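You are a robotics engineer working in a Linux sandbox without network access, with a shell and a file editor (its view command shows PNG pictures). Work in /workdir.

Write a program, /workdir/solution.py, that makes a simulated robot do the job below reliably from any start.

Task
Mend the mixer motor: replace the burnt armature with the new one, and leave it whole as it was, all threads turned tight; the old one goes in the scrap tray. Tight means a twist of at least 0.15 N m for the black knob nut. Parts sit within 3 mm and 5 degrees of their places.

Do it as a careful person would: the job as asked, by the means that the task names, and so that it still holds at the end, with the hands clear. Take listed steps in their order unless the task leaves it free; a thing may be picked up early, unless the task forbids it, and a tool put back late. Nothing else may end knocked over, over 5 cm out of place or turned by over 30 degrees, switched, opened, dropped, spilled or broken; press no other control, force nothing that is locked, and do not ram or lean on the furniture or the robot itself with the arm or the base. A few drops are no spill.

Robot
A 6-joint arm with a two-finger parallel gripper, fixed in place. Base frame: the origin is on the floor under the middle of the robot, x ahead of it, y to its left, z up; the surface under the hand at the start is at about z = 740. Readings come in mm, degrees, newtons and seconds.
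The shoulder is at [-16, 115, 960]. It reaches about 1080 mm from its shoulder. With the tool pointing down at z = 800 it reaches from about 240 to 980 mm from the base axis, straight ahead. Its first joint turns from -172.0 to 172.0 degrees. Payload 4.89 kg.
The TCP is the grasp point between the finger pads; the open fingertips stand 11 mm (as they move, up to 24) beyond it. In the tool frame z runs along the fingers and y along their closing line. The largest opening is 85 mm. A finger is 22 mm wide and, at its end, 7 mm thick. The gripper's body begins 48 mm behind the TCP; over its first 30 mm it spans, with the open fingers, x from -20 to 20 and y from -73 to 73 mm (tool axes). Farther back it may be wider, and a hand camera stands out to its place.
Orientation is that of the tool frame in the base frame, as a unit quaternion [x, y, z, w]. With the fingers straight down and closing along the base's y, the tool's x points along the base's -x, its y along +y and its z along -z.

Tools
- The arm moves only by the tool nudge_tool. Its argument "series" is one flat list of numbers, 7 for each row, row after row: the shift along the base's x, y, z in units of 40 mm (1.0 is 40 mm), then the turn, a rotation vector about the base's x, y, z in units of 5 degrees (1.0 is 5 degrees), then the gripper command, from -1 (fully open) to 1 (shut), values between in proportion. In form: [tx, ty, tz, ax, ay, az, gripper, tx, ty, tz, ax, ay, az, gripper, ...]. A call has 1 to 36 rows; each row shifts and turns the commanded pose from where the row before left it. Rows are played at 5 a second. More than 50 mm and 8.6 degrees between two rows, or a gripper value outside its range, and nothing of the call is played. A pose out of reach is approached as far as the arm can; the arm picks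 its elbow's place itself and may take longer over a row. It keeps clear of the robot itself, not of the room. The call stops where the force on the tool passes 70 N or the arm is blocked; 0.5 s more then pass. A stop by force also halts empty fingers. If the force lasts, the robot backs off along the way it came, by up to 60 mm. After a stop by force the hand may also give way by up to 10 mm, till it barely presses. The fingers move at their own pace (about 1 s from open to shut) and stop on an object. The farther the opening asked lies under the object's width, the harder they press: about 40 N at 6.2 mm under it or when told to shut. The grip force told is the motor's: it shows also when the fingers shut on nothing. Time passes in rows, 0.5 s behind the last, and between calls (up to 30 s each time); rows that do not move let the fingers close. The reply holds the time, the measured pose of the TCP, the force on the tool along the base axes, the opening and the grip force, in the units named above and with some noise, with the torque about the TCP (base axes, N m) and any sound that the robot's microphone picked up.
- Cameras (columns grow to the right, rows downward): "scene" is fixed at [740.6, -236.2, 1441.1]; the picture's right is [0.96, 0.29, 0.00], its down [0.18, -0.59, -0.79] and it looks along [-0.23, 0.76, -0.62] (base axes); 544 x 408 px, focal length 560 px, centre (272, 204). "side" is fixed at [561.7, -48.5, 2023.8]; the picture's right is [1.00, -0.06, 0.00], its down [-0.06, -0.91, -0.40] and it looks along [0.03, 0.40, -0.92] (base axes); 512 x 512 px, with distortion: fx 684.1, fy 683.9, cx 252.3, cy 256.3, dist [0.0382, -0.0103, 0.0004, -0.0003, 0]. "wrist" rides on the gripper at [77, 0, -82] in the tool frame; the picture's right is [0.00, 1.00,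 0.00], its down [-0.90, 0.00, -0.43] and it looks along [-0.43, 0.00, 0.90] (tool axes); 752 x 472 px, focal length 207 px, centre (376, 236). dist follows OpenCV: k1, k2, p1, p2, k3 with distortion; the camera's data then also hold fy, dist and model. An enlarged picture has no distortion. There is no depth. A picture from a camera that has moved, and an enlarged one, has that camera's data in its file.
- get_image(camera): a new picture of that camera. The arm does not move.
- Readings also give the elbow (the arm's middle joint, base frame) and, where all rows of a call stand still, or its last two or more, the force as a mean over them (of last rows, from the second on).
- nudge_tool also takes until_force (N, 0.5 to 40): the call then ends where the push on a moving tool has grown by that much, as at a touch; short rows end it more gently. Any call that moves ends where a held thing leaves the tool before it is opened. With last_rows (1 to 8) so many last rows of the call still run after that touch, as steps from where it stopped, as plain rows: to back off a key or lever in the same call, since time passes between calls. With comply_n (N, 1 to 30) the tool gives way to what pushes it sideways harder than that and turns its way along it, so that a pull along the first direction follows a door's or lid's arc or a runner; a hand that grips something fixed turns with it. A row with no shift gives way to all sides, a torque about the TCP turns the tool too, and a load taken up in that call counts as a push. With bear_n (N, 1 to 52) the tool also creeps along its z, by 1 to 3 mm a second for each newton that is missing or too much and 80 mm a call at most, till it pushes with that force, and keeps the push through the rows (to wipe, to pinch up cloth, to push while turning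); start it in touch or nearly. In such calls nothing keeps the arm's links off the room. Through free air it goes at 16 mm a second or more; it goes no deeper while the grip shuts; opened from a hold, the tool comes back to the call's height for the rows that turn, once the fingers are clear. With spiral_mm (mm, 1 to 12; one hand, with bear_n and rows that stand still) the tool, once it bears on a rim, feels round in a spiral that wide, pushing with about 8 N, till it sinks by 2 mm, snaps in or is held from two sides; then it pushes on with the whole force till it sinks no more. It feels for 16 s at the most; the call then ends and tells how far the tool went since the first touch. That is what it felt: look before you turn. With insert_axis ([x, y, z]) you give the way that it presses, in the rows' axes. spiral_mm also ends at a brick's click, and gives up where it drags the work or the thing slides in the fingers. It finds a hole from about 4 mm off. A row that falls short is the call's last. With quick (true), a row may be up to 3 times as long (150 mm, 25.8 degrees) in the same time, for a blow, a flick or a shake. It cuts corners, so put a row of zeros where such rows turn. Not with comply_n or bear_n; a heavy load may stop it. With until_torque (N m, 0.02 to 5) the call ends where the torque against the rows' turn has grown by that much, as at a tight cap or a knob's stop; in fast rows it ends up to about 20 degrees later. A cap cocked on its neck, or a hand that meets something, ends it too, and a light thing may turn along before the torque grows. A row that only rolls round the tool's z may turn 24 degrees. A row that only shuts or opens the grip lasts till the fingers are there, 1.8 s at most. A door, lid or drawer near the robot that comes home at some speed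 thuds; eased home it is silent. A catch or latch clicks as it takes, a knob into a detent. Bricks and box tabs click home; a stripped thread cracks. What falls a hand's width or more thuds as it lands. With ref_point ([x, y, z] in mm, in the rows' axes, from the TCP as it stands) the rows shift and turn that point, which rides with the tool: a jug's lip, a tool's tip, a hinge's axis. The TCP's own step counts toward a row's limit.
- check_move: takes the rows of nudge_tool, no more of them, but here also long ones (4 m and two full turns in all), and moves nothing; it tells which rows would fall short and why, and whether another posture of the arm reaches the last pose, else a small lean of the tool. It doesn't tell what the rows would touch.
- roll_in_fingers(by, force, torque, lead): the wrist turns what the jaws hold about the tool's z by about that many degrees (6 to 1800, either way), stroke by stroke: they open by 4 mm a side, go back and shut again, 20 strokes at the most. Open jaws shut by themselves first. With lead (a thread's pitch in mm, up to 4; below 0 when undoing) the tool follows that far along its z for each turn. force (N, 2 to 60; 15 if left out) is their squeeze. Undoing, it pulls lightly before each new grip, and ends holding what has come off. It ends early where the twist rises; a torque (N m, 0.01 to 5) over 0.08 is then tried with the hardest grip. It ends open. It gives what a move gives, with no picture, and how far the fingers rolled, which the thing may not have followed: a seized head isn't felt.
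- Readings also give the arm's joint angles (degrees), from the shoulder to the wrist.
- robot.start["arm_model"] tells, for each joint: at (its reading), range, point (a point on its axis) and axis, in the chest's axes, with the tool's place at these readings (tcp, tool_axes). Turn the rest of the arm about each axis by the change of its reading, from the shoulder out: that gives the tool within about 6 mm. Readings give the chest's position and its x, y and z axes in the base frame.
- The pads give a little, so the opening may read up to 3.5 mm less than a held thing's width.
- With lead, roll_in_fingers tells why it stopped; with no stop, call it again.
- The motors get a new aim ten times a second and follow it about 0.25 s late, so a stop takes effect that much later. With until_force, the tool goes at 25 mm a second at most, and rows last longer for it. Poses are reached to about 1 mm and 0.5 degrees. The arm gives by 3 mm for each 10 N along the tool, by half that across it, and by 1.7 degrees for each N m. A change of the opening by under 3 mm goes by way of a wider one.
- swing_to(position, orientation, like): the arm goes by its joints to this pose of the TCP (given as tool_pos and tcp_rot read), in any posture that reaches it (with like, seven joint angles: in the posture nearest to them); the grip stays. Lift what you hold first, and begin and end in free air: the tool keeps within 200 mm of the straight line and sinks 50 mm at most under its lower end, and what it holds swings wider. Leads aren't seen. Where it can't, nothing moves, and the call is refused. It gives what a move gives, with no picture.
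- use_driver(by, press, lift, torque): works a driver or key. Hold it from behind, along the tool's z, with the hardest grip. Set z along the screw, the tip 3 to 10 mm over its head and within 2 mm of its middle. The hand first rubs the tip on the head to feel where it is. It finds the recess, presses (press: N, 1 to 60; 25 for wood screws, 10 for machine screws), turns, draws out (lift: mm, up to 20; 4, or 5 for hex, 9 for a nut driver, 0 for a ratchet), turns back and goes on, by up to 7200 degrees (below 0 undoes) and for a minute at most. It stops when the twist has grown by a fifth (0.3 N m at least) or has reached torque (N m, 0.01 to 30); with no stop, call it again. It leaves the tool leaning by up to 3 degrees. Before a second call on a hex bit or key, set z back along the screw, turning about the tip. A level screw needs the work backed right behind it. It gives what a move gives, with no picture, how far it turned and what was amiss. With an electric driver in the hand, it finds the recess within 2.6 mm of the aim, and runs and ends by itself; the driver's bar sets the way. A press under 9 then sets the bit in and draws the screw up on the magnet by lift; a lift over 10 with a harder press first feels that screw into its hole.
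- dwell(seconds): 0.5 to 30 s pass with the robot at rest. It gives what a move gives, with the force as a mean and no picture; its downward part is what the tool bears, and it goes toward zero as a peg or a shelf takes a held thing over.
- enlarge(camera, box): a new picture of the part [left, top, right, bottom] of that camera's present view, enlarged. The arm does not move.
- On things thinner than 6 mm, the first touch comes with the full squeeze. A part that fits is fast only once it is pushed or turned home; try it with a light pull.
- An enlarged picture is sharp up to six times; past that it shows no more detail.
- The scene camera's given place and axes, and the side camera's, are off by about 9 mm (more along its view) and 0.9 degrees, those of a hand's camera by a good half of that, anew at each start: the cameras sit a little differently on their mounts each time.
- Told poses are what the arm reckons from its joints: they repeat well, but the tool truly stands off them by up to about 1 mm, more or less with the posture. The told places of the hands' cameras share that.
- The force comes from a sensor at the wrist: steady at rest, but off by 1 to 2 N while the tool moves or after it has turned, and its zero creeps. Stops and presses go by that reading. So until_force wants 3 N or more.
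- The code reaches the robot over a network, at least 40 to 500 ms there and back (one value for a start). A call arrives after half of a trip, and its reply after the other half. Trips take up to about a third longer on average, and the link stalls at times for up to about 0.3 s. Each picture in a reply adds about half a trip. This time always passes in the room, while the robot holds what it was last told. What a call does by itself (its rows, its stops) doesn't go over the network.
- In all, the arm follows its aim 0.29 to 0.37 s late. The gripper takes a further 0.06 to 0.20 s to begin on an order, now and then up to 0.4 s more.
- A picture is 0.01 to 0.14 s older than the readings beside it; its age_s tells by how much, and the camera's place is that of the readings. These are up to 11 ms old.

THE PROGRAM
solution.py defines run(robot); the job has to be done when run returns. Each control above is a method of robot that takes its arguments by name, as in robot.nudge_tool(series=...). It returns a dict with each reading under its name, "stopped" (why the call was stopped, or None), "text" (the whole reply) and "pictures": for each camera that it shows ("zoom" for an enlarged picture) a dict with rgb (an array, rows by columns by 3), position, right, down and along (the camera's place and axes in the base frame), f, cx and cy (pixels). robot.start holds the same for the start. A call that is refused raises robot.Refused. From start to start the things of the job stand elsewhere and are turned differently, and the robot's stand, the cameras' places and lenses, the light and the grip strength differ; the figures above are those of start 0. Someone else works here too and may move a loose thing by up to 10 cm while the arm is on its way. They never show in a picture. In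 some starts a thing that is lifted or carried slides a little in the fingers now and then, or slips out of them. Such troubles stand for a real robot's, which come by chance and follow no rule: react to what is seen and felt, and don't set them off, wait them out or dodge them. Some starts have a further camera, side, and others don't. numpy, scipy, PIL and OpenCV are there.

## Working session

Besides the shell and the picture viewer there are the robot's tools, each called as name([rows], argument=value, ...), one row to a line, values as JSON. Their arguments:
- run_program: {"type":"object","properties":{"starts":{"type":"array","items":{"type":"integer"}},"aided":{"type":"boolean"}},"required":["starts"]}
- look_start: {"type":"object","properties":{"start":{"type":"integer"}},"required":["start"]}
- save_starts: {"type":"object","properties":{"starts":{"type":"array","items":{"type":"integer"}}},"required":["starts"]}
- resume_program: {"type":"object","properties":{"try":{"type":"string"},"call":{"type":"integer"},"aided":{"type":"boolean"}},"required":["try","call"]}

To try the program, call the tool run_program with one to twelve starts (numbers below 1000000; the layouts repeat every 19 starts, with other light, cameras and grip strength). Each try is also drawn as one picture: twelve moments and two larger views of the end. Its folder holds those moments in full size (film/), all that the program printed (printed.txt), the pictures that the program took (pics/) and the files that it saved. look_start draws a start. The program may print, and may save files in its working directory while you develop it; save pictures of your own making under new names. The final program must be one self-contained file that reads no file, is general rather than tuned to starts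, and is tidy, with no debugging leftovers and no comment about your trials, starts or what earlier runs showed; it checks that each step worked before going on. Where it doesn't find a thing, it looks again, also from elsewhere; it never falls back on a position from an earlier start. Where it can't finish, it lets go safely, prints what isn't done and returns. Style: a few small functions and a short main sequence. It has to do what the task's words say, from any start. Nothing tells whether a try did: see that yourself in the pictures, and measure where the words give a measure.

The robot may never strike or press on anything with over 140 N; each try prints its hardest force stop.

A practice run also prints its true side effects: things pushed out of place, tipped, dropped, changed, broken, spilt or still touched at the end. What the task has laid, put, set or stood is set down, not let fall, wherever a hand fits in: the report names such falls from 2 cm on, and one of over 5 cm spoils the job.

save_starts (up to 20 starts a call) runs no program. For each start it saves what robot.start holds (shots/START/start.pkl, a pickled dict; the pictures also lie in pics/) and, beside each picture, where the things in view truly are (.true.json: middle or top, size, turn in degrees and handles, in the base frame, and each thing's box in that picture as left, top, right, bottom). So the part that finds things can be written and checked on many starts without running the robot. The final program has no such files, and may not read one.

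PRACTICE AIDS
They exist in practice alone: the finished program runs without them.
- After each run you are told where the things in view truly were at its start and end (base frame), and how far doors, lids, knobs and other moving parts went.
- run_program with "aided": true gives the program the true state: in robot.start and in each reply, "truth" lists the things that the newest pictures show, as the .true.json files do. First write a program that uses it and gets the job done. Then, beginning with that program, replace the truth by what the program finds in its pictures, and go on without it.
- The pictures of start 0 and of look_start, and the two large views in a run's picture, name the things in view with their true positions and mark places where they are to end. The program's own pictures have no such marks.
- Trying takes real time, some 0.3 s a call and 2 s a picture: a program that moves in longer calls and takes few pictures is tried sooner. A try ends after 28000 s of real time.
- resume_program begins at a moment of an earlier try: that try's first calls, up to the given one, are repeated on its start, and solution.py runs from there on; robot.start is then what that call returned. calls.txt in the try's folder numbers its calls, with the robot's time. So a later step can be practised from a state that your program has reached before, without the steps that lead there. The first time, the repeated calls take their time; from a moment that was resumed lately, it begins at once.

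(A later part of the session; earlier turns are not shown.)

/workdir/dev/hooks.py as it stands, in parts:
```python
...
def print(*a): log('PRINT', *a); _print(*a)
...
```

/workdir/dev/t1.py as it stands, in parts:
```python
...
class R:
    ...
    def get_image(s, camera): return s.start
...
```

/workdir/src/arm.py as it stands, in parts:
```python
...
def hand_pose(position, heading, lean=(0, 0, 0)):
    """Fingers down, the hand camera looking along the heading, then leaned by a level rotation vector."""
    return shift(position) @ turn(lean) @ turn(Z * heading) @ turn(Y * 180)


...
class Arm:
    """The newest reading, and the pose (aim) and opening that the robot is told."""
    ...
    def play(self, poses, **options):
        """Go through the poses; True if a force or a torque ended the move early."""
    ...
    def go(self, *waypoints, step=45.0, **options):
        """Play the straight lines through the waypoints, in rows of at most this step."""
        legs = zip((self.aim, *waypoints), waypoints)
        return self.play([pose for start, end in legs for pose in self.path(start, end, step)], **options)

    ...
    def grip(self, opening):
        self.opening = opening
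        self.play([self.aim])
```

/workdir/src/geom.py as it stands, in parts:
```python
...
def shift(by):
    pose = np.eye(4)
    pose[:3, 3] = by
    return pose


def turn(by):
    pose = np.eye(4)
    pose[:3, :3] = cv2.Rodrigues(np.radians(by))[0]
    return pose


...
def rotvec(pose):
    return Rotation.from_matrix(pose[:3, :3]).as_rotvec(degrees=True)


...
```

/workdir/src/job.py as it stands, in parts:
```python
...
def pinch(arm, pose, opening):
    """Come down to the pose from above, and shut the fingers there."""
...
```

```bash
cd /workdir && sed -n 420,830p solution.py
```

```text
                cv2.fillConvexPoly(mask, cv2.convexHull(corners.astype(np.int32)), 1)
        return mask > 0

    def evidence(self, slack, known=()):
        """Maps of how well each pixel, give or take the slack, suits each edge direction and each colour.
        What lies on known things counts less, what lies on the hand not at all."""
        power = norm(self.grain, axis=2) + 1e-6
        strength, spot = np.clip((np.sqrt(power) - 3) / 8, 0, 1), np.ones((int(slack / 2) * 2 + 1,) * 2, np.uint8)
        edges = [np.clip(self.grain @ np.float32([np.cos(a), np.sin(a)]) / power, 0, 1) ** 4 * strength
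                 for a in np.arange(DIRECTIONS) * 2 * np.pi / DIRECTIONS]
        edges = np.dstack([cv2.GaussianBlur(cv2.dilate(edge, spot), (0, 0), slack / 3) for edge in edges])
        maps = np.dstack([edges - edges.mean(2, keepdims=True), self.hues])
        maps[self.covered(known)] *= 0.7
        maps[self.covered([self.hand])] = 0
        maps[[0, -1]] = maps[:, [0, -1]] = 0
        return maps

    def read(self, maps, points, channels, offsets):
        """The maps' values at the points (columns) when these are shifted by each offset (rows)."""
        x, y, depth = (np.float32(moved(inverse(self.pose), points).T)[:, None]
                       + np.float32((offsets @ self.pose[:3, :3]).T)[:, :, None].copy())
        (width, height), (cx, cy), scale = self.size.tolist(), self.centre.tolist(), self.f / np.maximum(depth, 1)
        u = (x * scale + cx + 0.5).clip(0, width - 1).astype(np.int32)
        v = (y * scale + cy + 0.5).clip(0, height - 1).astype(np.int32)
        return maps.take((v * width + u) * maps.shape[2] + channels)

    def tangents(self, edges):
        return unit(self.pixels(edges[:, :3] + 0.1 * edges[:, 3:]) - self.pixels(edges[:, :3]))

    def shares(self, edges):
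        """Weights with which edges that coincide in the picture count once."""
        spots = self.pixels(edges[:, :3]) / self.scale(edges[0, :3])
        return 1 / np.maximum(1 - cdist(spots, spots) / 3, 0).sum(1)

    def match(self, edges, reach):
        """For each point of the edges: how far across it the picture has a like edge, and how strong that is."""
        (tu, tv), steps = self.tangents(edges).T[:, :, None], np.arange(-reach - 1, reach + 1.1, 0.5)
        u, v = self.pixels(edges[:, :3]).T[:, :, None]
        grain = cv2.remap(self.grain, np.float32(u + steps * tv), np.float32(v - steps * tu), cv2.INTER_CUBIC)
        along = grain[..., 0] * (tu * tu - tv * tv) + grain[..., 1] * 2 * tu * tv
        profile = np.sqrt(np.maximum(3 * along - 2 * norm(grain, axis=2), 0))
        before, here, after = profile[:, :-2], profile[:, 1:-1], profile[:, 2:]
        strength = ((here > before) & (here >= after)) * np.clip((here - 2) / 10, 0, 1)
        best = np.arange(len(edges)), (strength * np.exp(-1.5 * (steps[1:-1] / reach) ** 2)).argmax(1)
        between = (after - before)[best] / np.maximum((2 * here - before - after)[best], 1e-6)
        return steps[1:-1][best[1]] + 0.25 * np.clip(between, -1, 1), strength[best]


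def put(things, pose):
    """Move things as one, so that the first of them has this pose."""
    move = pose @ inverse(things[0].pose)
    for thing in things:
        thing.pose = move @ thing.pose


def grid(half, step, a=X, b=Y):
    """Evenly spaced offsets that fill a disc in the plane of a and b."""
    ticks = np.arange(-int(half / step), int(half / step) + 1) * step
    points = (ticks[:, None, None] * a + ticks[:, None] * b).reshape(-1, 3)
    return points[norm(points, axis=1) <= half]


def ball(half, step):
    points = np.vstack([grid(half, step) + height * Z for height in np.unique(grid(half, step))])
    return points[norm(points, axis=1) <= half]


def rate(things, view, maps, pose, offsets):
    """How well the things suit the view's evidence when the first of them has this pose, at each of the offsets."""
    move = pose @ inverse(things[0].pose)
    eye = moved(inverse(move), view.pose[:3, 3])
    edges = np.vstack([thing.outline(eye) for thing in things])
    skin = np.vstack([np.c_[moved(thing.pose, thing.skin), thing.colours] for thing in things])
    edges, skin = (points[in_sight(points[:, :3], eye, things)]
                   for points in (edges[::len(edges) // 700 + 1], skin[::len(skin) // 200 + 1]))
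    edges = np.c_[moved(move, edges[:, :3]), edges[:, 3:] @ move[:3, :3].T]
    lengths, colours = np.cumsum(view.shares(edges)), skin[:, 3].astype(int)
    edges = edges[np.searchsorted(lengths, np.linspace(0, lengths[-1], 120))]
    directions = np.round(bearing(view.tangents(edges).T) * DIRECTIONS / 180).astype(int) % DIRECTIONS
    by_edges = view.read(maps, edges[:, :3], directions, offsets).mean(1)
    by_colours = view.read(maps, moved(move, skin[:, :3]), colours, offsets) @ (1 / (np.bincount(colours) + 5))[colours]
    return (by_edges + 0.3 * by_colours) * np.sqrt(lengths[-1])


def search(things, views, poses, offsets, step, known=()):
    """Poses for the first of the things out of all poses at all offsets, the best looking first."""
    evidence = [(view, view.evidence(max(2, step * view.scale(poses[0][:3, 3])), known)) for view in views]
    found, nearness = [], np.interp(norm(offsets[:, :2], axis=1), [60, 200], [1, 0.8])
    for pose in poses:
        rating = nearness * sum(rate(things, view, maps, pose, offsets) for view, maps in evidence)
        for _ in range(3):
            best = rating.argmax()
            found.append((rating[best], shift(offsets[best]) @ pose))
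            rating[norm(offsets - offsets[best], axis=1) < 3 * step] = -1
    return [pose for _, pose in sorted(found, key=lambda entry: -entry[0])]


def seen_edges(things, view, others):
    edges = np.vstack([thing.outline(view.pose[:3, 3]) for thing in things])
    return edges[view.shows(edges[:, :3], [*things, *others])]


def fit(things, views, others, freedom, axes=np.eye(4), reach=10, mount_freedom=(0,) * 6):
    """Move the things as one, and the camera on its mount, till their edges lie on those of the pictures.
    A freedom tells how far the three shifts and the three turns may roughly go."""
    stiffness, total = 1 / (np.r_[freedom, mount_freedom] + 1e-4) ** 2, np.zeros(12)
    for reach in np.geomspace(reach, 2, 10):
        pivot = shift(things[0].middle - axes[:3, 3]) @ axes
        matrix, vector = np.diag(stiffness), -stiffness * total
        for view in views:
            edges = seen_edges(things, view, others)
            if len(edges) < 10:
                continue
            points, across = edges[:, :3], view.tangents(edges)[:, ::-1] * [1, -1]
            offsets, strengths = view.match(edges, reach)
            pull = ((view.pixels(points + 0.1 * np.eye(3)[:, None]) - view.pixels(points)) * across).sum(2).T / 0.1
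            slopes = np.hstack([sign * part @ frame[:3, :3] for sign, frame in ((1, pivot), (-1, view.pose))
                                for part in (pull, np.radians(np.cross(points - frame[:3, 3], pull)))])
            weighted = slopes.T * 0.2 * strengths / (1 + (3 * offsets / reach) ** 2)
            matrix, vector = matrix + weighted @ slopes, vector + weighted @ offsets
        step = np.linalg.solve(matrix, vector)
        total += step
        put(things, pivot @ shift(step[:3]) @ turn(step[3:6]) @ inverse(pivot) @ things[0].pose)
        views[0].mount[:] = views[0].mount @ shift(step[6:9]) @ turn(step[9:])


def likeness(things, view, others):
    """The share of the things' edges that the picture bears out, and how much edge speaks for them on balance."""
    edges, eye = seen_edges(things, view, others), view.pose[:3, 3]
    if len(edges) < 10:
        return 0, 0
    hidden = in_sight(np.vstack([thing.outline(eye)[:, :3] for thing in things]), eye, things).sum() / len(edges) - 1
    strengths, shares = view.match(edges, np.clip(0.5 * view.scale(things[0].middle), 1, 3))[1], view.shares(edges)
    borne = np.minimum(3 * strengths, 1) @ shares
    return borne / shares.sum() / (1 + 0.15 * hidden), borne - 0.4 * shares.sum()


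def off_colour(thing, view, others):
    """The share of the thing's skin in view that lacks its colour in the picture."""
    skin = moved(thing.pose, thing.skin)
    hues = view.read(view.hues, skin, thing.colours - WARM, np.zeros((1, 3)))[0]
    seen = view.shows(skin, [thing, *others])
    return np.sum(1 - hues[seen & (thing.colours != GREY)]) / (seen.sum() + 1)


def recognise(things, views, others, guesses, freedom, axes=np.eye(4)):
    """Fit the things from each guess, then from shaken copies of the best; returns the share that they end with."""
    first, tried, dice = things[0], [], np.random.default_rng(0)
    for guess in [*guesses, *[None] * 2 * int(max(freedom))]:
        if guess is None:
            shake, pivot = 0.4 * dice.normal(0, freedom), shift(first.middle - axes[:3, 3]) @ axes
            guess = pivot @ shift(shake[:3]) @ turn(shake[3:]) @ inverse(pivot) @ first.pose
        put(things, guess)
        fit(things, views, others, freedom, axes, reach=max(4, 2 * views[0].scale(first.middle)))
        shares, balances = zip(*[likeness(things, view, others) for view in views])
        tried.append((sum(balances), min(shares), first.pose))
        _, share, pose = max(tried, key=lambda entry: entry[0])
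        put(things, pose)
    return share


def calibrate(things, views):
    """Find the things and the camera's true mount from views spread evenly round them."""
    guess = things[0].pose
    places = np.array([search(things, [view], [guess], grid(22, 1.2), 1.2)[0][:3, 3] for view in views])
    put(things, shift(places.mean(0) - guess[:3, 3]) @ guess)
    errors = [(places.mean(0) - place) @ view.pose[:3, :3] for place, view in zip(places, views)]
    views[0].mount[:] = views[0].mount @ shift(np.mean(errors, axis=0))
    for reach in (24, 10):
        fit(things, views, [], (5, 5, 0, 0, 0, 5), reach=reach, mount_freedom=(6, 6, 6, 0.7, 0.7, 0.7))
    return min(likeness(things, view, [])[0] for view in views)


# ---------------------------------------------------------------- finding things and getting about

ON_A_LEVEL, AT_ANY_HEIGHT = (5, 5, 0, 0, 0, 5), (5, 5, 6, 0, 0, 5)  # freedoms of a fit
ON_ITS_SEAT, IN_THE_FINGERS, ANYHOW = (2, 2, 5, 0, 0, 2), (3, 0.5, 3, 0.5, 5, 0.5), (9, 9, 3, 12, 12, 12)
LIKE = 0.55  # the share of a thing's edges that a picture has to bear out


def best_places(thing, poses):
    """The thing's middle at the first few poses that lie well apart."""
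    places = []
    for place in (moved(pose, thing.centre) for pose in poses):
        if all(norm((place - other)[:2]) > 30 for other in places):
            places.append(place)
    return places[:6]


def resting(thing, place, tilts):
    """The poses, at these tilts, in which the thing touches the table with its middle over the place."""
    poses, step = [], min(20, 600 / thing.radius)
    for tilt in tilts:
        for yaw in np.arange(0, 360 if norm(tilt) % 180 else step if thing.is_round else 180, step):
            pose = turn(Z * yaw) @ turn(tilt) @ shift(-thing.centre)
            poses.append(shift(on_table(place) - Z * moved(pose, thing.skin)[:, 2].min()) @ pose)
    return poses


def guess_poses(part, views, middle, others):
    """Ways for the part to lie in line with the middle: the best few, and the best at each tilt and rough yaw."""
    sight, step = middle - views[0].pose[:3, 3], 1.5 + part.radius / 40
    slope, heights = sight / sight[2], np.arange(0, 130, 2.5 * step)
    poses = [shift(slope * [1, 1, 0] * (moved(pose, part.centre) - middle)[2]) @ pose
             for pose in resting(part, middle, part.tilts)]
    borne = clearance(middle + np.outer(TABLE + heights - middle[2], slope), others) < 0.7 * part.radius
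    offsets = np.vstack([grid(12 + 0.3 * part.radius, step) + height * slope for height in heights[borne]])
    found = [pose for pose in search([part], views, poses, offsets, step) if part.has_room(pose, others, 5)]
    kinds = {(*pose[2, :3].round(2), *pose[:2, :3].round().flat): pose for pose in reversed(found)}
    return found[:8] + list(kinds.values())


def make_out(part, views, middle, others):
    """Whether the views show the part, lying anyhow, in line with the middle. One view leaves its depth unsure."""
    guesses = guess_poses(part, views, middle, others) + [part.pose] * (len(views) - 1)
    if not guesses:
        return False
    swayed = [pose @ shift(part.centre) @ turn(by) @ shift(-part.centre) for pose in guesses for by in ball(6, 4)]
    guesses += search([part], views, swayed, ball(7.5, 1.5), 1.2)[:8]
    least, give = (1.15 * LIKE, 4) if len(views) > 1 else (0.9 * LIKE, 15)
    share = recognise([part], views, others, guesses, ANYHOW, views[0].pose)
    skin = moved(part.pose, part.skin)
    return (share > least and part.has_room(part.pose, others, give)
            and all(view.shows(skin, others).mean() > 0.3 and off_colour(part, view, others) < 0.45 for view in views))


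def on_table(point):
    return np.r_[point[:2], TABLE]


class Bench:
    """The arm, the things whose places are known, and the one in the hand with its pose there."""

    def __init__(self, robot):
        self.robot, self.arm, self.camera = robot, Arm(robot), robot.start["pictures"]["wrist"]
        self.told_mount, self.mount = inverse(self.arm.pose) @ told_pose(self.camera), np.eye(4)
        self.things, self.held, self.in_hand, self.troubled = [], None, None, False

    @property
    def holding(self):
        return self.held is not None and self.arm.pinching and abs(self.arm.gap - self.held.width) < 3.5

    def others(self, *things):
        """All known things but these; a held one is where the hand has taken it."""
        if self.held:
            self.held.pose = self.arm.pose @ self.in_hand
        return [thing for thing in self.things if thing not in things]

    def hold(self, thing, in_hand):
        self.held, self.in_hand, self.troubled = thing, in_hand, False

    def let_go(self):
        if self.held:
            self.held.pose, self.held = self.arm.pose @ self.in_hand, None

    def look(self, point, half):
        """The hand camera's view of this far round the point."""
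        camera = self.camera
        x, y, depth = moved(inverse(self.arm.pose @ self.told_mount @ self.mount), point)
        size, scale = camera["rgb"].shape[1::-1], camera["f"] / max(depth, 50)
        middle = np.clip([x * scale + camera["cx"], y * scale + camera["cy"]], 0, size)
        box = np.clip(middle + np.array([[-1], [1]]) * max(half * scale, 36), 0, size).astype(int)
        picture = self.robot.enlarge(camera="wrist", box=box.ravel().tolist())["pictures"]["zoom"]
        return View(picture, self.mount, make_hand(told_pose(picture) @ inverse(self.told_mount), self.arm.gap, False))

    def hop(self, goal):
        """Go to a pose, rising over whatever stands on the way."""
        arm = self.arm
        body = hand_skin(round(max(arm.gap, arm.opening)))
        if self.held:
            body = np.vstack([body, moved(self.in_hand, self.held.skin)])
        poses, heights = [arm.aim] + arm.path(arm.aim, goal, 20), []
        obstacles = [(thing.middle, moved(thing.pose, thing.skin)) for thing in self.others(self.held)]
        for pose in poses:
            points = moved(pose, body)
            floor = np.full(len(points), TABLE + (25 if self.held else 135))
            for middle, skin in obstacles:
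                over = norm((points - middle)[:, :2], axis=1) < norm((skin - middle)[:, :2], axis=1).max() + 30
                floor[over] = np.maximum(floor[over], skin[:, 2].max() + 12)
            heights.append(pose[2, 3] + max(0, (floor - points[:, 2]).max()))
        heights = np.minimum(np.maximum.accumulate(heights), np.maximum.accumulate(heights[::-1])[::-1])
        way = [shift(Z * (height - pose[2, 3])) @ pose for pose, height in zip(poses, heights)]
        arm.go(*way, goal, step=25 if self.held else 45)

    def hover(self, point, side=0):
        """Go high over the point, or as near to that as the arm reaches."""
        out = (point - self.arm.base) * [1, 1, 0]
        self.arm.opening = self.arm.opening if self.held else 85
        for distance in np.arange(np.clip(norm(out), 450, 900), 300, -30):
            position = on_table(self.arm.base) + distance * unit(out) + 300 * Z
            pose = hand_pose(position, bearing(out) + side) @ shift(50 * X)
            if self.arm.reaches(pose):
                return self.hop(pose)

    def glimpse(self, things):
        """The places where the scene camera seems to show the things."""
        picture = self.robot.get_image(camera="scene")["pictures"]["scene"]
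        view = View(picture, np.eye(4), make_hand(self.arm.pose, self.arm.gap))
        along, eye = view.pose[:3, 2:].T
        middle, offsets = eye + along * (TABLE - eye[2]) / along[2], grid(700, 7)
        offsets = offsets[norm(middle + offsets - on_table(self.arm.base), axis=1) < 1100]
        offsets = offsets[view.shows(middle + offsets, [])]
        return best_places(things[0], search(things, [view], resting(things[0], middle, things[0].tilts), offsets, 7))

    def find(self, things, near=None):
        """Look from above for things that belong together: round where they were, then elsewhere."""
        first = things[0]
        for place, side in self.outlooks(things, first.middle if near is None else near):
            self.hover(place, side)
            if any(self.confirm(things, spot) for spot in self.scan(things, place)):
                self.things += [thing for thing in things if thing not in self.things]
                return
        raise Lost(f"the {first.name} is not to be seen")

    def outlooks(self, things, near):
        """Places to look round, each with the side to look from."""
        out = unit((near - self.arm.base) * [1, 1, 0])
        yield from ((near, 0), (near, 100))
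        yield from ((on_table(near + 250 * moved(turn(Z * angle), out)), 0) for angle in (150, -150, 90, -90))
        yield near, -100
        yield from ((place, 0) for place in self.glimpse(things))

    def scan(self, things, place):
        """The place, the things' haunts under it, and where round it the hand camera seems to show them."""
        first, others, offsets = things[0], self.others(*things), grid(200, 4)
        yield from [place] + [haunt for haunt in first.haunts[-2:] if norm((haunt - place)[:2]) < 40]
        if first.holds:
            raised = np.vstack([offsets + height * Z for height in (30, 65, 105)])
            offsets = np.vstack([offsets, raised[clearance(on_table(place) + raised, others) < 25]])
        view, alike = self.look(on_table(place), 190), [it for it in others if it.holds or GREY in it.colours]
        poses = search(things, [view], resting(first, place, first.tilts), offsets, 4, alike)
        yield from best_places(first, [pose for pose in poses if not first.holds or first.has_room(pose, others, 9)])

    def confirm(self, things, middle):
        """Whether a close look bears out that the things are about here; a part must show from two sides."""
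        first, was, others = things[0], things[0].pose, self.others(*things)
        views = [self.look(middle, first.radius + (35 if first.holds else 60))]
        if not first.holds:
            guesses = search(things, views, resting(first, middle, first.tilts), grid(55, 2), 2)[:5]
            seen = recognise(things, views, others, guesses, AT_ANY_HEIGHT) > 1.2 * LIKE
            put(things, shift((TABLE - first.pose[2, 3]) * Z) @ first.pose)
            fit(things, views, others, ON_A_LEVEL)
        elif seen := make_out(first, views, middle, others):
            self.hover(first.middle, 100 if self.arm.wrist_turn(self.arm.aim) > -50 else -50)
            seen = make_out(first, views + [self.look(first.middle, first.radius + 35)], first.middle, others)
        put(things, first.pose @ turn(180 * Z * (first.pose[:3, 0] @ was[:3, 0] < 0)) if seen else was)
        return seen

    def check(self, thing, freedom=ON_A_LEVEL):
        """Whether the thing is about where it is thought to be; if so, its pose is brought up to date."""
        was, view = thing.pose, self.look(thing.middle, thing.radius + 15)
        guesses = [was] + search([thing], [view], [was], grid(12, 1), 1)
        if recognise([thing], [view], self.others(thing), guesses, freedom) > LIKE:
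            return True
        thing.pose = was
        return False

    def check_hand(self, target=None):
        """Whether the held thing shows; if so, how it sits and where its target stands are brought up to date."""
        thing = self.held
        if not self.holding:
            raise Mishap(f"the {thing.name} has slipped out")
        view, others = self.look(moved(self.arm.pose, 35 * Z), 55), self.others(thing)
        tool = view.hand.pose
        thing.pose, pads = tool @ self.in_hand, tool @ shift(PADS * Z)
        poses = [pads @ turn(Y * angle) @ inverse(pads) @ thing.pose for angle in range(-60, 61, 4)]
        guesses = [thing.pose] + search([thing], [view], poses, grid(22, 1, tool[:3, 0], tool[:3, 2]), 1)[:8]
        if recognise([thing], [view], others, guesses, IN_THE_FINGERS, tool) < LIKE:
            return False
        self.in_hand = inverse(tool) @ thing.pose
        if target:
            fit([target], [view], self.others(target), (1, 1, 0, 0, 0, 1), reach=6)
        return True


# ---------------------------------------------------------------- taking and putting

def awkwardness(arm, pose):
    """Grows as the hand leans, most of all away from the robot or close in to it, and as the wrist winds up."""
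    lean, away = angle_between(-Z, pose[:3, 2]), -pose[:2, 2] @ unit((pose[:3, 3] - arm.base)[:2])
    if lean > STEEPEST or abs(pose[2, 1]) > 0.35:
        return np.inf
    wrist = arm.wrist_turn(pose) - 0.1 * arm.reading["joint angles"][-1]
    tip_out, wrist_out = norm((moved(pose, np.outer((0, -WRIST), Z)) - arm.base)[:, :2], axis=1)
    cramped = max(min(tip_out, 420) - wrist_out, 0)
    return lean ** 2 / 30 + 100 * max(away, 0) + 2 * cramped + 300 * abs(pose[2, 1]) + wrist ** 2 / 1000


def gets_to(bench, thing, pose, opening, room):
    """Whether the arm can come down to this hand pose at the thing, with some room round the open hand and with
    nothing else for the fingers to close on."""
    points = np.vstack([moved(pose, hand_skin(opening)) + rise * Z for rise in (0, 20, 50)])
    margins = [(points[points[:, 2] < TABLE + height], room) for height in (30, 140)]
    margins.append((moved(pose, hand_skin(opening - 11)), 0))
    return ((points[:, 2] > TABLE - 2).all()
            and all((other.distance(body) > least).all() for body, least in margins for other in bench.others(thing))
            and bench.arm.reaches(pose) and bench.arm.reaches(shift(100 * Z) @ pose))


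def handiest(bench, thing, poses, room):
    """The least awkward of these hand poses at the thing that the arm gets to, or None."""
    costs = np.array([awkwardness(bench.arm, pose) for pose in poses])
    ranked = [poses[i] for i in costs.argsort() if costs[i] < np.inf]
    return next((pose for pose in ranked if gets_to(bench, thing, pose, thing.width + SPREAD, room)), None)


def variants(thing, poses):
    """The poses and, for a round thing, their turns about its axis."""
    return [pose @ turn(Z * spin) for pose in poses for spin in range(0, 360, 15 if thing.is_round else 360)]
```

```bash
cd /workdir && sed -n 830,1225p solution.py
```

```text
def grasps(thing):
    """Hand poses, in the thing's own frame, in which just the pads touch it."""
    hand = make_hand(np.eye(4), thing.width + 4)
    for hold, slant, sign in itertools.product(thing.holds, (0, 10, 20, 30, 45, 60, 75, 90, 120, 135, 150), (1, -1)):
        grasp = shift(4.5 * np.sin(np.radians(slant)) * Z) @ turn(Y * (180 - sign * slant)) @ shift(-PADS * Z)
        if min(thing.distance(moved(thing.pose @ hold @ grasp, hand.skin)).min(),
               hand.distance(moved(inverse(hold @ grasp), thing.skin)).min()) > -0.6:
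            yield from (hold @ turn(Z * spin) @ grasp for spin in range(0, 360, 15 if thing.is_round else 180))


def off_the_table(grasp, pose):
    """The grasp, raised as far as the fingertips need to clear the table when the thing has this pose."""
    tips = np.array(list(itertools.product((-11, 11), (-19, 19), [PADS + 8])))
    return shift(pose[2, :3] * max(0, TABLE + 1 - moved(pose @ grasp, tips)[:, 2].min())) @ grasp


def plan_grasp(bench, thing, start, goals):
    """A hand pose at the thing, lying at the start, with which it can also be put at one of the goals, or None."""
    goals, options = variants(thing, goals), []
    downs = np.array([-goal[2, :3] for goal in goals])
    for grasp in grasps(thing):
        lean = angle_between(downs, grasp[:3, 2]).min()
        if lean < STEEPEST:
            options.append((awkwardness(bench.arm, start @ grasp) + max(lean - 30, 0) ** 2 / 8, grasp))
    options = [grasp for cost, grasp in sorted(options, key=lambda entry: entry[0]) if cost < np.inf]
    for room, grasp in itertools.product(ROOMS, options):
        grasp = off_the_table(off_the_table(grasp, start), goals[(downs @ grasp[:3, 2]).argmax()])
        if all(handiest(bench, thing, [pose @ grasp for pose in end], room) is not None for end in ([start], goals)):
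            return start @ grasp


def plan_pinch(bench, thing):
    """A hand pose, with its opening, that has the fingers on either side of some piece of the thing, or None."""
    skin, options = moved(thing.pose, thing.skin), []
    for heading, lean, aside, up in itertools.product(range(0, 360, 10), (0, 20, -20), range(-24, 25, 6), (0, 7, 14)):
        pose = hand_pose(skin.mean(0) + up * Z, heading) @ turn(Y * lean) @ shift([aside, 0, -PADS])
        x, y, z = moved(inverse(pose), skin).T
        if np.mean((abs(x) < 8) & (z < PADS + 6)) > 0.05 and abs(aside) < 0.5 * thing.radius:
            low, high = y[abs(x) < 13].min(), y[abs(x) < 13].max()
            cost = high - low + 2 * abs(aside) + 2 * up + awkwardness(bench.arm, pose) / 4
            options.append((cost, pose @ shift(Y * (low + high) / 2), round(high - low + 7)))
    return next(((pose, opening) for _, pose, opening in sorted(options, key=lambda entry: entry[0])
                 if opening < 85 and gets_to(bench, thing, pose, opening, min(ROOMS))), None)


def pinch(arm, pose, opening):
    """Come down to the pose from above, and shut the fingers there."""
    arm.opening = opening
    arm.settle(shift(45 * Z) @ pose)
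    if not arm.go(pose, step=5, until_force=6):
        arm.settle(pose)
    elif arm.pose[2, 3] > pose[2, 3] + 5:
        raise Mishap("the fingers met something on their way down")
    arm.grip(0)


def grip(bench, thing, goals):
    """Come down over the thing, looking at it on the way, and shut the fingers on it."""
    arm, seen = bench.arm, False
    for _ in range(5):
        pose = plan_grasp(bench, thing, thing.pose, goals)
        if pose is None:
            raise Mishap(f"the hand can't get at the {thing.name}")
        above = shift(55 * Z) @ pose
        if seen and norm((above - arm.aim)[:3, 3]) < 15 and norm(rotvec(above @ inverse(arm.aim))) < 20:
            break
        arm.opening = 70
        bench.hop(above)
        seen = bench.check(thing)
        if not seen:
            raise Mishap(f"the {thing.name} is no longer where it was")
    pinch(arm, pose, thing.width + SPREAD)
    if abs(arm.gap - thing.width) > 3.5:
        raise Mishap(f"the fingers did not get the {thing.name}")


def fish_out(bench, thing):
    """Lift a part out of a tight place by whatever piece of it the fingers get at."""
    arm, plan = bench.arm, plan_pinch(bench, thing)
    if not plan:
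        raise Mishap(f"the hand can't get at the {thing.name}")
    bench.hop(shift(55 * Z) @ plan[0])
    pinch(arm, *plan)
    if not arm.pinching:
        raise Mishap(f"the fingers did not get the {thing.name}")
    bench.hold(thing, inverse(arm.pose) @ thing.pose)
    lift(bench, 18)


def roll(bench, by, torque):
    """Turn the nut in the fingers till something ends that; returns what did, and how far it has turned."""
    arm, turned = bench.arm, 0
    for _ in range(6):
        arm.reading = bench.robot.roll_in_fingers(by=by, lead=float(np.sign(by) * PITCH), torque=torque)
        arm.aim, turned = arm.pose, turned + abs(arm.reading.get("fingers rolled", 0))
        arm.opening = 0 if arm.pinching else arm.gap
        if arm.reading["stopped"]:
            break
    return arm.reading["stopped"] or "", turned


def take(bench, thing, goals, threaded):
    """Grip the thing and, if it is threaded on, unscrew it."""
    grip(bench, thing, goals)
    thing.haunts.append(thing.middle)
    in_hand = inverse(bench.arm.pose) @ thing.pose
    if threaded and "still held" not in roll(bench, -1800, 0.6)[0]:
        raise Mishap(f"the {thing.name} has not come off into the fingers")
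    bench.hold(thing, in_hand)


def tighten(bench, nut):
    """Run the nut down its stud till the twist is reached."""
    arm = bench.arm
    grip(bench, nut, [nut.pose])
    why, turned = roll(bench, 1800, TIGHT)
    arm.opening = nut.width + SPREAD
    arm.go(arm.aim, shift(55 * Z) @ arm.aim, step=15)
    if "torque asked for" not in why or turned < 0.7 * 360 * THREAD / PITCH:
        raise Mishap("the nut has not run down and come tight")
    nut.pose = shift(-THREAD * Z) @ nut.pose


def aim_at(bench, goals):
    """The handiest hand pose that has the held thing at one of the goals."""
    poses = [goal @ inverse(bench.in_hand) for goal in variants(bench.held, goals)]
    for room in ROOMS:
        pose = handiest(bench, bench.held, poses, room)
        if pose is not None:
            return pose
    raise Mishap(f"the hand can't get the {bench.held.name} to its place")


def release(bench):
    bench.let_go()
    bench.arm.grip(bench.arm.gap + SPREAD)
    bench.arm.go(shift(55 * Z) @ bench.arm.aim, step=15)


def lift(bench, height):
    """Lift what has just been gripped; what is caught or too heavy for a part is put back."""
    start = bench.arm.aim
    if bench.arm.go(shift(height * Z) @ start, step=5, until_force=13):
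        bench.arm.go(start, step=5, until_force=20)
        release(bench)
        raise Mishap("what the fingers had would not come up")


def set_down(bench, goals):
    """Carry the held thing to one of the goals, and let go once it touches the table."""
    thing = bench.held
    bench.hop(shift(25 * Z) @ aim_at(bench, goals))
    bench.check_hand()
    pose = aim_at(bench, goals)
    bench.arm.go(shift(25 * Z) @ pose, shift(8 * Z) @ pose, step=10)
    if not bench.arm.go(shift(-8 * Z) @ pose, step=1.5, until_force=4) or bench.arm.pose[2, 3] > pose[2, 3] + 5:
        raise Mishap(f"the {thing.name} has not met the table where it should")
    release(bench)
    thing.pose = pose @ bench.in_hand


def insert(bench, frame, seat, heights, shallow):
    """Line the held thing up over its seat in the frame at each of these heights, and let it down onto that.
    The depth alone doesn't tell a shallow seat from a miss, so such a seat is always felt for."""
    arm, thing = bench.arm, bench.held
    pose = aim_at(bench, [frame.pose @ seat])
    thing.haunts.append(moved(frame.pose @ seat, thing.centre))
    bench.hop(shift(heights[0] * Z) @ pose)
    seat = inverse(frame.pose) @ pose @ bench.in_hand
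    for height in heights:
        if arm.go(shift(height * Z) @ pose, step=5, until_force=8):
            raise Mishap(f"the {thing.name} met something over its place")
        seen = bench.check_hand(frame)
        pose = frame.pose @ seat @ inverse(bench.in_hand)
        if not seen or not gets_to(bench, thing, pose, thing.width + SPREAD, -1):
            raise Mishap(f"the {thing.name} does not sit well in the fingers")
        arm.settle(shift(height * Z) @ pose)
    touched = arm.go(shift(-8 * Z) @ pose, step=1.5, until_force=6)
    if shallow or arm.pose[2, 3] > pose[2, 3] + 2.5:
        arm.play([arm.aim], bear_n=8, spiral_mm=4, insert_axis=[0, 0, -1])
    if not touched or arm.pose[2, 3] > pose[2, 3] + 2.5:
        arm.go(shift(heights[0] * Z) @ arm.aim, step=10)
        raise Mishap(f"the {thing.name} has not gone home")
    release(bench)
    thing.pose = frame.pose @ seat


def slanted(floor):
    """The poses from which an armature that stands on its tip comes to lie in the middle of the floor."""
    return [floor @ turn(Z * yaw) @ shift([-58, 0, 6]) @ turn(Y * tilt) for yaw in (0, 180) for tilt in (30, 55)]


def lay_down(bench, floor):
    """Stand the slanted armature on its tip, and let it swing down in the fingers till it lies."""
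    arm = bench.arm
    bench.check_hand()
    pose = aim_at(bench, slanted(floor))
    bench.hop(shift(12 * Z) @ pose)
    if not arm.go(shift(-12 * Z) @ pose, step=2.5, until_force=4):
        raise Mishap("the armature has not met the floor")
    axis = (pose @ bench.in_hand)[:3, 2]
    tilts = np.radians(np.linspace(angle_between(Z, axis), 86, 12))
    heights = np.maximum(78 * np.cos(tilts) + 4 * np.sin(tilts), 52 * np.cos(tilts) + 20.5 * np.sin(tilts))
    runs = np.cumsum(heights[:-1] * np.diff(tilts))
    arm.play([shift(run * unit(axis * [1, 1, 0]) + (height - heights[0]) * Z) @ arm.aim
              for run, height in zip(runs, heights[1:])], until_force=15)
    release(bench)


def put_aside(bench, spot):
    """Put the held thing down at the spot, however it sits in the fingers; one that would topple is laid down."""
    arm, thing = bench.arm, bench.held
    skin = moved(arm.aim @ bench.in_hand, thing.skin)
    if np.ptp(skin[:, 2]) > 80 and thing.is_round:
        return lay_down(bench, shift(spot))
    pose = shift(spot - [*skin[:, :2].mean(0), skin[:, 2].min()]) @ arm.aim
    bench.hop(shift(25 * Z) @ pose)
    arm.go(shift(-15 * Z) @ pose, step=2.5, until_force=4)
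    release(bench)


# ---------------------------------------------------------------- the job

class Repair:
    """The steps of the job; seats are the parts' poses in the motor frame."""

    def __init__(self, robot):
        self.bench = Bench(robot)
        self.frame, self.bridge, self.nuts = make_frame(), make_bridge(), [make_nut(), make_nut()]
        self.old, self.new = make_armature("burnt armature", DARK), make_armature("new armature", RED)
        self.tray, self.stand = make_tray(), make_stand()
        self.seats = {self.bridge: shift(84 * Z), self.old: shift(10 * Z), self.new: shift(10 * Z),
                      **{nut: shift([x, 0, 108]) for nut, x in zip(self.nuts, STUDS)}}

    def survey(self, frame):
        """Find the tray, the new armature and the motor, and learn from the motor how the hand camera sits."""
        bench = self.bench
        parts, nest = [self.bridge, self.old, *self.nuts], make_nest()
        nest.pose, self.new.pose = frame.pose, self.stand.pose @ shift(6 * Z)
        for part in parts:
            part.pose = frame.pose @ self.seats[part]
        groups, bench.things = ([self.tray], [self.stand, self.new], [nest, frame, *parts]), []
        for things, places in zip(groups, [bench.glimpse(things) for things in groups]):
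            bench.find(things, places[0])
        views, ahead = [], bearing(frame.middle - bench.arm.base) - 11
        for side, stud in zip((-135, -45, 45, 135), 2 * STUDS):
            bench.hop(hand_pose(moved(frame.pose, np.array([0.6 * stud, 0, 175])), ahead + side))
            views.append(bench.look(frame.middle + 25 * Z, 68))
        if calibrate([frame, *parts], views) < LIKE:
            raise Mishap("the views of the motor don't agree")

    def free_spot(self, thing):
        """A bare place on the table between the motor and the robot."""
        bench = self.bench
        front = on_table(self.frame.middle + 130 * unit(on_table(bench.arm.base) - on_table(self.frame.middle)))
        bench.hover(front)
        view, points, spots = bench.look(front, 220), front + grid(230, 4), front + grid(140, 10)
        busy = view.read(view.evidence(4), np.zeros((1, 3)), np.arange(DARK), points).max(1) > 0.45
        busy |= ~view.shows(points, bench.others(thing))
        room = cdist(spots, points[busy]).min(1, initial=999) - thing.radius
        cost = norm(spots - front, axis=1) + norm(spots - thing.middle, axis=1) + 10 * np.maximum(50 - room, 0)
        return spots[cost.argmin()]

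    def off_seat(self, thing):
        return norm((thing.pose - self.frame.pose @ self.seats[thing])[:3, 3])

    def locate(self, thing):
        """Find a part anew, and what it may have knocked aside. On its seat, it is lined up by that."""
        self.bench.find([thing])
        seat = self.frame.pose @ self.seats[thing]
        off = (thing.pose - seat)[:3, 3]
        if angle_between(Z, thing.pose[:3, 2]) < 8 and norm(off[:2]) < 4 and norm(off) < 8:
            thing.pose = shift(Z * np.clip(off[2], 0, THREAD)) @ seat
        for loose in (self.tray, self.stand):
            if norm(loose.middle - thing.middle) < 180:
                self.bench.confirm([loose], loose.middle)

    def pick_up(self, thing, goals):
        """Get the part into the fingers so that it can go to one of the goals, if need be by way of the table."""
        bench = self.bench
        if bench.held:
            return
        for _ in range(3):
            if plan_grasp(bench, thing, thing.pose, goals) is None:
                self.shift_grip(thing, goals)
        self.take_out(thing, goals)

    def shift_grip(self, thing, goals):
        """Get the part to a bare spot, if possible turned so that a new grip takes it on to one of the goals."""
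        bench, spot = self.bench, self.free_spot(thing)
        rests = resting(thing, spot, thing.rests)
        for choice in ([rest for rest in rests[::2] if plan_grasp(bench, thing, rest, goals) is not None], rests):
            if choice and plan_grasp(bench, thing, thing.pose, choice) is not None:
                self.take_out(thing, choice)
                return set_down(bench, choice)
        fish_out(bench, thing)
        put_aside(bench, spot)
        bench.find([thing])

    def take_out(self, thing, goals):
        """Take the part and lift it straight up till it is free."""
        mounted = self.off_seat(thing) < 8
        take(self.bench, thing, goals, mounted and thing in self.nuts)
        lift(self.bench, 45 if mounted and thing not in self.nuts else 18)

    def park(self, thing):
        """Stand the part upright on the table."""
        bench = self.bench
        if bench.held or not thing.upright or thing.pose[2, 3] > TABLE + 5:
            goals = resting(thing, self.free_spot(thing), [0 * X])
            self.pick_up(thing, goals)
            set_down(bench, goals)
            if not bench.check(thing):
                raise Mishap(f"the {thing.name} does not stand where it was set down")

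    def in_tray(self, thing):
        return not self.bench.held and (abs(moved(inverse(self.tray.pose), thing.middle)) < [60, 35, 32]).all()

    def scrap(self, thing):
        """Lay the armature in the tray."""
        bench, tray = self.bench, self.tray
        bench.find([tray])
        if self.in_tray(thing):
            return
        self.pick_up(thing, slanted(tray.pose))
        bench.hop(shift(70 * Z) @ aim_at(bench, slanted(tray.pose)))
        if not bench.check(tray):
            raise Mishap("the tray is no longer where it was")
        lay_down(bench, tray.pose)
        bench.find([thing])
        if not self.in_tray(thing):
            raise Mishap(f"the {thing.name} does not lie in the tray")

    def mount(self, thing):
        """Put the part in its place in the motor."""
        nut = thing in self.nuts
        seat = shift(THREAD * Z * nut) @ self.seats[thing]
        if not thing.upright and thing is not self.new:
            self.park(thing)
        self.pick_up(thing, [self.frame.pose @ seat])
        heights = (22, 12) if nut else (52, 34) if thing is self.bridge else (118, 48)
        insert(self.bench, self.frame, seat, heights, shallow=nut)
        if nut:
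            tighten(self.bench, thing)
        if not self.bench.check(thing, ON_ITS_SEAT) or self.off_seat(thing) > (4 if nut else 3):
            raise Mishap(f"the {thing.name} does not sit in its place")

    def withdraw(self, frame):
        """Put down whatever is still in the fingers, and take the hand clear."""
        if self.bench.held:
            put_aside(self.bench, self.free_spot(self.bench.held))
        self.bench.hover(frame.middle)

    def recover(self, thing):
        """After a mishap, go on with a part that is held and has given no trouble so far; else let go and look."""
        bench, arm = self.bench, self.bench.arm
        if bench.holding:
            lift(bench, 20)
            if not bench.troubled:
                bench.troubled = True
                return
            put_aside(bench, self.free_spot(bench.held))
        bench.let_go()
        if arm.pinching:
            arm.go(shift(-50 * Z) @ arm.aim, step=2.5, until_force=5)
        arm.grip(min(85, max(arm.gap + SPREAD, 36)))
        if thing in self.seats:
            self.locate(thing)

    def attempt(self, step, thing):
        """Whether the step gets done, at once or after some mishaps."""
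        mishaps = []
        while len(mishaps) < ATTEMPTS and mishaps.count(Lost) < SEARCHES:
            try:
                if mishaps:
                    self.recover(thing)
                step(thing)
                return True
            except (Mishap, self.bench.robot.Refused) as mishap:
                print(f"Trouble in '{step.__name__} the {thing.name}': {mishap}")
                mishaps.append(type(mishap))
        return False


def run(robot):
    job = Repair(robot)
    steps = [(job.survey, job.frame),
             *[(job.park, part) for part in (*job.nuts, job.bridge)],
             (job.scrap, job.old),
             *[(job.mount, part) for part in (job.new, job.bridge, *job.nuts)]]
    while steps and job.attempt(*steps[0]):
        steps.pop(0)
    job.attempt(job.withdraw, job.frame)
    for step, thing in steps:
        print(f"Not done: {step.__name__} the {thing.name}")
```

```bash
cd /workdir && ls dev | tr '\n' ' '; echo; grep -ln "until_torque" dev/*.py; tail -4 runs/035_start111/calls.txt | cut -c1-250; grep -n "roll_in" runs/035_start111/calls.txt | cut -c1-300
```

```text
base.py cases.pkl cases.py chaos.py drops.py drops2.py ev.sh exp.py fast.py hooks.py lib.py measure.py mont.py moves.py pic.py probe.py probe2.py probe3.py see.py show.py slides.py solution_v1.py solution_v2.py solution_v3.py solution_v4.py solution_v5.py solution_v6.py spy.py src_v3 sub.py t1.py t10.py t11.py t12.py t13.py t14.py t15.py t16.py t17.py t18.py t19.py t2.py t20.py t21.py t22.py t23.py t3.py t4.py t5.py t6.py t7.py t8.py t9.py 
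248 1146.8 s nudge_tool
249 1147.1 s enlarge
250 1147.9 s check_move
251 1151.2 s nudge_tool
41:41 141.0 s roll_in_fingers
42:42 203.9 s roll_in_fingers
43:43 250.1 s roll_in_fingers
67:67 354.4 s roll_in_fingers
68:68 418.9 s roll_in_fingers
69:69 464.9 s roll_in_fingers
210:210 827.9 s roll_in_fingers
211:211 891.8 s roll_in_fingers
212:212 928.5 s roll_in_fingers
244:244 1046.1 s roll_in_fingers
245:245 1109.1 s roll_in_fingers
246:246 1144.8 s roll_in_fingers
```

```bash
cd /workdir && cmp solution.py dev/solution_v6.py && echo "solution.py is v6" ; cat build.sh; for f in dev/probe.py dev/probe2.py dev/probe3.py; do echo "=== $f"; cat $f; done
```

```text
solution.py is v6
#!/bin/bash
cd /workdir; cat src/{geom,things,arm,vision,bench,job}.py "$@" > solution.py; python -m pyflakes solution.py 2>/dev/null; python -c "import solution"; wc -l solution.py
=== dev/probe.py


def run(robot):
    arm = Arm(robot)
    def nuts():
        return [t for t in robot.get_image(camera="wrist")["truth"] if "knob" in t["name"]]
    for n in nuts():
        pose = hand_pose(np.r_[n["centre"][:2], 877], 0)
        arm.opening = 50; arm.go(shift(60 * Z) @ pose); pinch(arm, pose, 38)
        arm.play([arm.aim] * 3); zero = arm.reading["wrist_torque"][2]
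        print("nut", n["centre"], n["yaw"], "gap", arm.gap, "zero", zero)
        for name, step, count in (("tighten", 0.25, 14), ("loosen", -0.5, 30)):
            out = []
            for _ in range(count):
                arm.play([arm.aim @ turn(Z * step)])
                out.append("%.1f:%.2f" % (rotvec(inverse(pose) @ arm.pose)[2], arm.reading["wrist_torque"][2]))
            arm.grip(38); arm.play([arm.aim] * 2); free = arm.reading["wrist_torque"][2]
            print(name, " ".join(out), "| free", free, [t["yaw"] for t in nuts()])
            arm.grip(0)
        arm.grip(38); arm.go(shift(60 * Z) @ pose)
=== dev/probe2.py


def run(robot):
    arm = Arm(robot)
    def nuts():
        return [t for t in robot.get_image(camera="wrist")["truth"] if "knob" in t["name"]]
    def sweep(name, step, count):
        out = []
        for _ in range(count):
            arm.play([arm.aim @ turn(Z * step)]); out.append(arm.reading["wrist_torque"][2])
        print(name, "at %.0f" % rotvec(inverse(pose) @ arm.pose)[2], "mean %.2f" % np.mean(out), out, [t["yaw"] for t in nuts()], arm.reading["grasp_force"], "crack" in arm.reading["text"])
    ns = nuts()
    pose = hand_pose(np.r_[ns[0]["centre"][:2], 877], 0)
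    arm.opening = 50; arm.go(shift(60 * Z) @ pose); pinch(arm, pose, 38)
    for i in range(6): sweep("loosen", -3, 6)
    for i in range(9): sweep("tighten", 3, 6)
    arm.grip(38); arm.go(shift(60 * Z) @ arm.aim)
    pose = hand_pose(np.r_[ns[1]["centre"][:2], 877], 0)
    arm.go(shift(60 * Z) @ pose); pinch(arm, pose, 38)
    for torque in (0.25, 0.3, 0.35, 0.4, 0.5):
        arm.reading = robot.roll_in_fingers(by=360, lead=PITCH, torque=torque); arm.aim = arm.pose
        print(torque, arm.reading["fingers rolled"], arm.reading["stopped"], [l for l in arm.reading["text"].split("\n") if "heard" in l or "twist" in l], [t["yaw"] for t in nuts()])
=== dev/probe3.py


import pickle
def run(robot):
    arm = Arm(robot); arm.opening = 0; print(arm.model['range'], arm.model['at'])
    arm.go(shift([60, 24, 25]) @ arm.aim, shift([110, 44, 150]) @ arm.aim, hand_pose([480, 330, 1040], 20))
    rng, out = np.random.default_rng(0), []
    while len(out) < 900:
        b, r = rng.uniform(-10, 75), rng.uniform(200, 620) if rng.random() < .8 else rng.uniform(620, 1050)
        pose = hand_pose(on_table(arm.base) + moved(turn(Z * b), X * r) + Z * rng.uniform(20, 300), rng.uniform(-180, 180)) @ turn(Y * rng.uniform(-63, 63)) @ turn(X * rng.normal(0, 6))
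        if not arm.reaches(pose): continue
        rows = arm.path(arm.aim, pose); rows = rows[::-1][::2][::-1]
        series = [[*(e - s)[:3, 3] / 40, *rotvec(e @ inverse(s)) / 5, 1] for s, e in zip([arm.aim, *rows], rows)]
        out.append((pose, arm.J, len(rows), robot.check_move(series=np.round(series, 5).ravel().tolist())['text'], rows))
    pickle.dump((out, {k: v for k, v in robot.start.items() if k != 'pictures'}), open('reach.pkl', 'wb'))
```

```bash
cd /workdir && cat > dev/probe4.py <<'EOF'


def run(robot):
    arm = Arm(robot)
    def nuts():
        return [t for t in robot.get_image(camera="wrist")["truth"] if "knob" in t["name"]]
    def sweep(name, step, count):
        out = []
        for _ in range(count):
            arm.play([arm.aim @ turn(Z * step)]); out.append(arm.reading["wrist_torque"][2])
        print(name, "at %.0f" % rotvec(inverse(pose) @ arm.pose)[2], "mean of last 6 %.2f" % np.mean(out[-6:]), out, [t["yaw"] for t in nuts()])
    for n in nuts():
        pose = hand_pose(np.r_[n["centre"][:2], 877], 0)
        arm.opening = 50; arm.go(shift(60 * Z) @ pose); pinch(arm, pose, 38)
        print("nut", n["centre"], n["yaw"])
        sweep("still", 0, 6); sweep("tighten", 0.7, 12); sweep("loosen", -1, 14)
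        arm.grip(38); sweep("free", 0, 6); arm.go(shift(60 * Z) @ arm.aim)
EOF
./build.sh dev/probe4.py
```

```text
1242 solution.py
```

resume_program(try="035_start111", call=251, aided=true)

```text
start 111: the program ran to its end; ended at 1259 s after 101 calls; force stops 0; side effects: none; picture: runs/036_start111/film.png
truly, at the start (base frame, mm): new armature middle [804.0, 409.0, 803.0], turned -60.0 degrees; bearing bridge middle [645.0, 490.0, 837.0], turned -45.0 degrees; black knob nut middle [616.0, 518.0, 858.0], turned -45.0 degrees; black knob nut middle [673.0, 461.0, 858.0], turned -45.0 degrees; burnt armature middle [645.0, 490.0, 807.0], turned -45.0 degrees; mixer scrap top [634.0, 719.0, 744.0], turned -41.0 degrees
truly, at the end (base frame, mm): new armature middle [645.0, 490.0, 807.0], turned -89.0 degrees; bearing bridge middle [645.0, 489.0, 837.0], turned -45.0 degrees; black knob nut middle [616.0, 518.0, 858.0], turned 113.0 degrees; black knob nut middle [673.0, 461.0, 858.0], turned 137.0 degrees; burnt armature middle [633.0, 711.0, 763.0], turned -41.0 degrees; mixer scrap top [634.0, 719.0, 744.0], turned -41.0 degrees; mixer motor frame middle [645.0, 490.0, 802.0], turned -45.0 degrees; armature stand middle [804.0, 409.0, 749.0], turned -60.0 degrees; scrap tray middle [634.0, 719.0, 755.0], turned -41.0 degrees; leaflet middle [926.0, 749.0, 873.0], turned -44.0 degrees; canopy middle [489.0, 779.0, 774.0], turned -45.0 degrees; lock nut middle [404.0, 709.0, 747.0], turned -45.0 degrees
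nut [617.0, 518.0, 858.0] 112.0
still at 0 mean of last 6 0.05 [0.03, 0.01, 0.05, 0.11, 0.04, 0.07] [112.0, 126.0]
tighten at 7 mean of last 6 0.41 [0.23, 0.36, 0.4, 0.36, 0.45, 0.43, 0.45, 0.39, 0.41, 0.31, 0.45, 0.42] [105.0, 126.0]
loosen at -5 mean of last 6 -0.35 [-0.09, -0.2, -0.25, -0.21, -0.28, -0.38, -0.35, -0.38, -0.38, -0.32, -0.38, -0.4, -0.29, -0.36] [113.0, 127.0]
free at -5 mean of last 6 -0.01 [-0.01, -0.01, -0.01, 0.0, -0.01, -0.01] [113.0, 127.0]
nut [673.0, 461.0, 858.0] 126.0
still at 0 mean of last 6 -0.01 [-0.04, 0.02, -0.03, 0.02, 0.01, -0.06] [113.0, 127.0]
tighten at 8 mean of last 6 0.20 [0.21, 0.21, 0.28, 0.18, 0.26, 0.23, 0.19, 0.21, 0.17, 0.18, 0.21, 0.22] [113.0, 124.0]
loosen at -5 mean of last 6 -0.23 [-0.31, -0.34, -0.25, -0.22, -0.32, -0.3, -0.24, -0.23, -0.24, -0.28, -0.24, -0.22, -0.2, -0.19] [113.0, 137.0]
free at -6 mean of last 6 -0.01 [-0.01, -0.01, -0.01, -0.01, -0.01, 0.0] [113.0, 137.0]
```

```bash
cd /workdir && ./build.sh && cmp solution.py dev/solution_v6.py && echo same
```

```text
1225 solution.py
same
```

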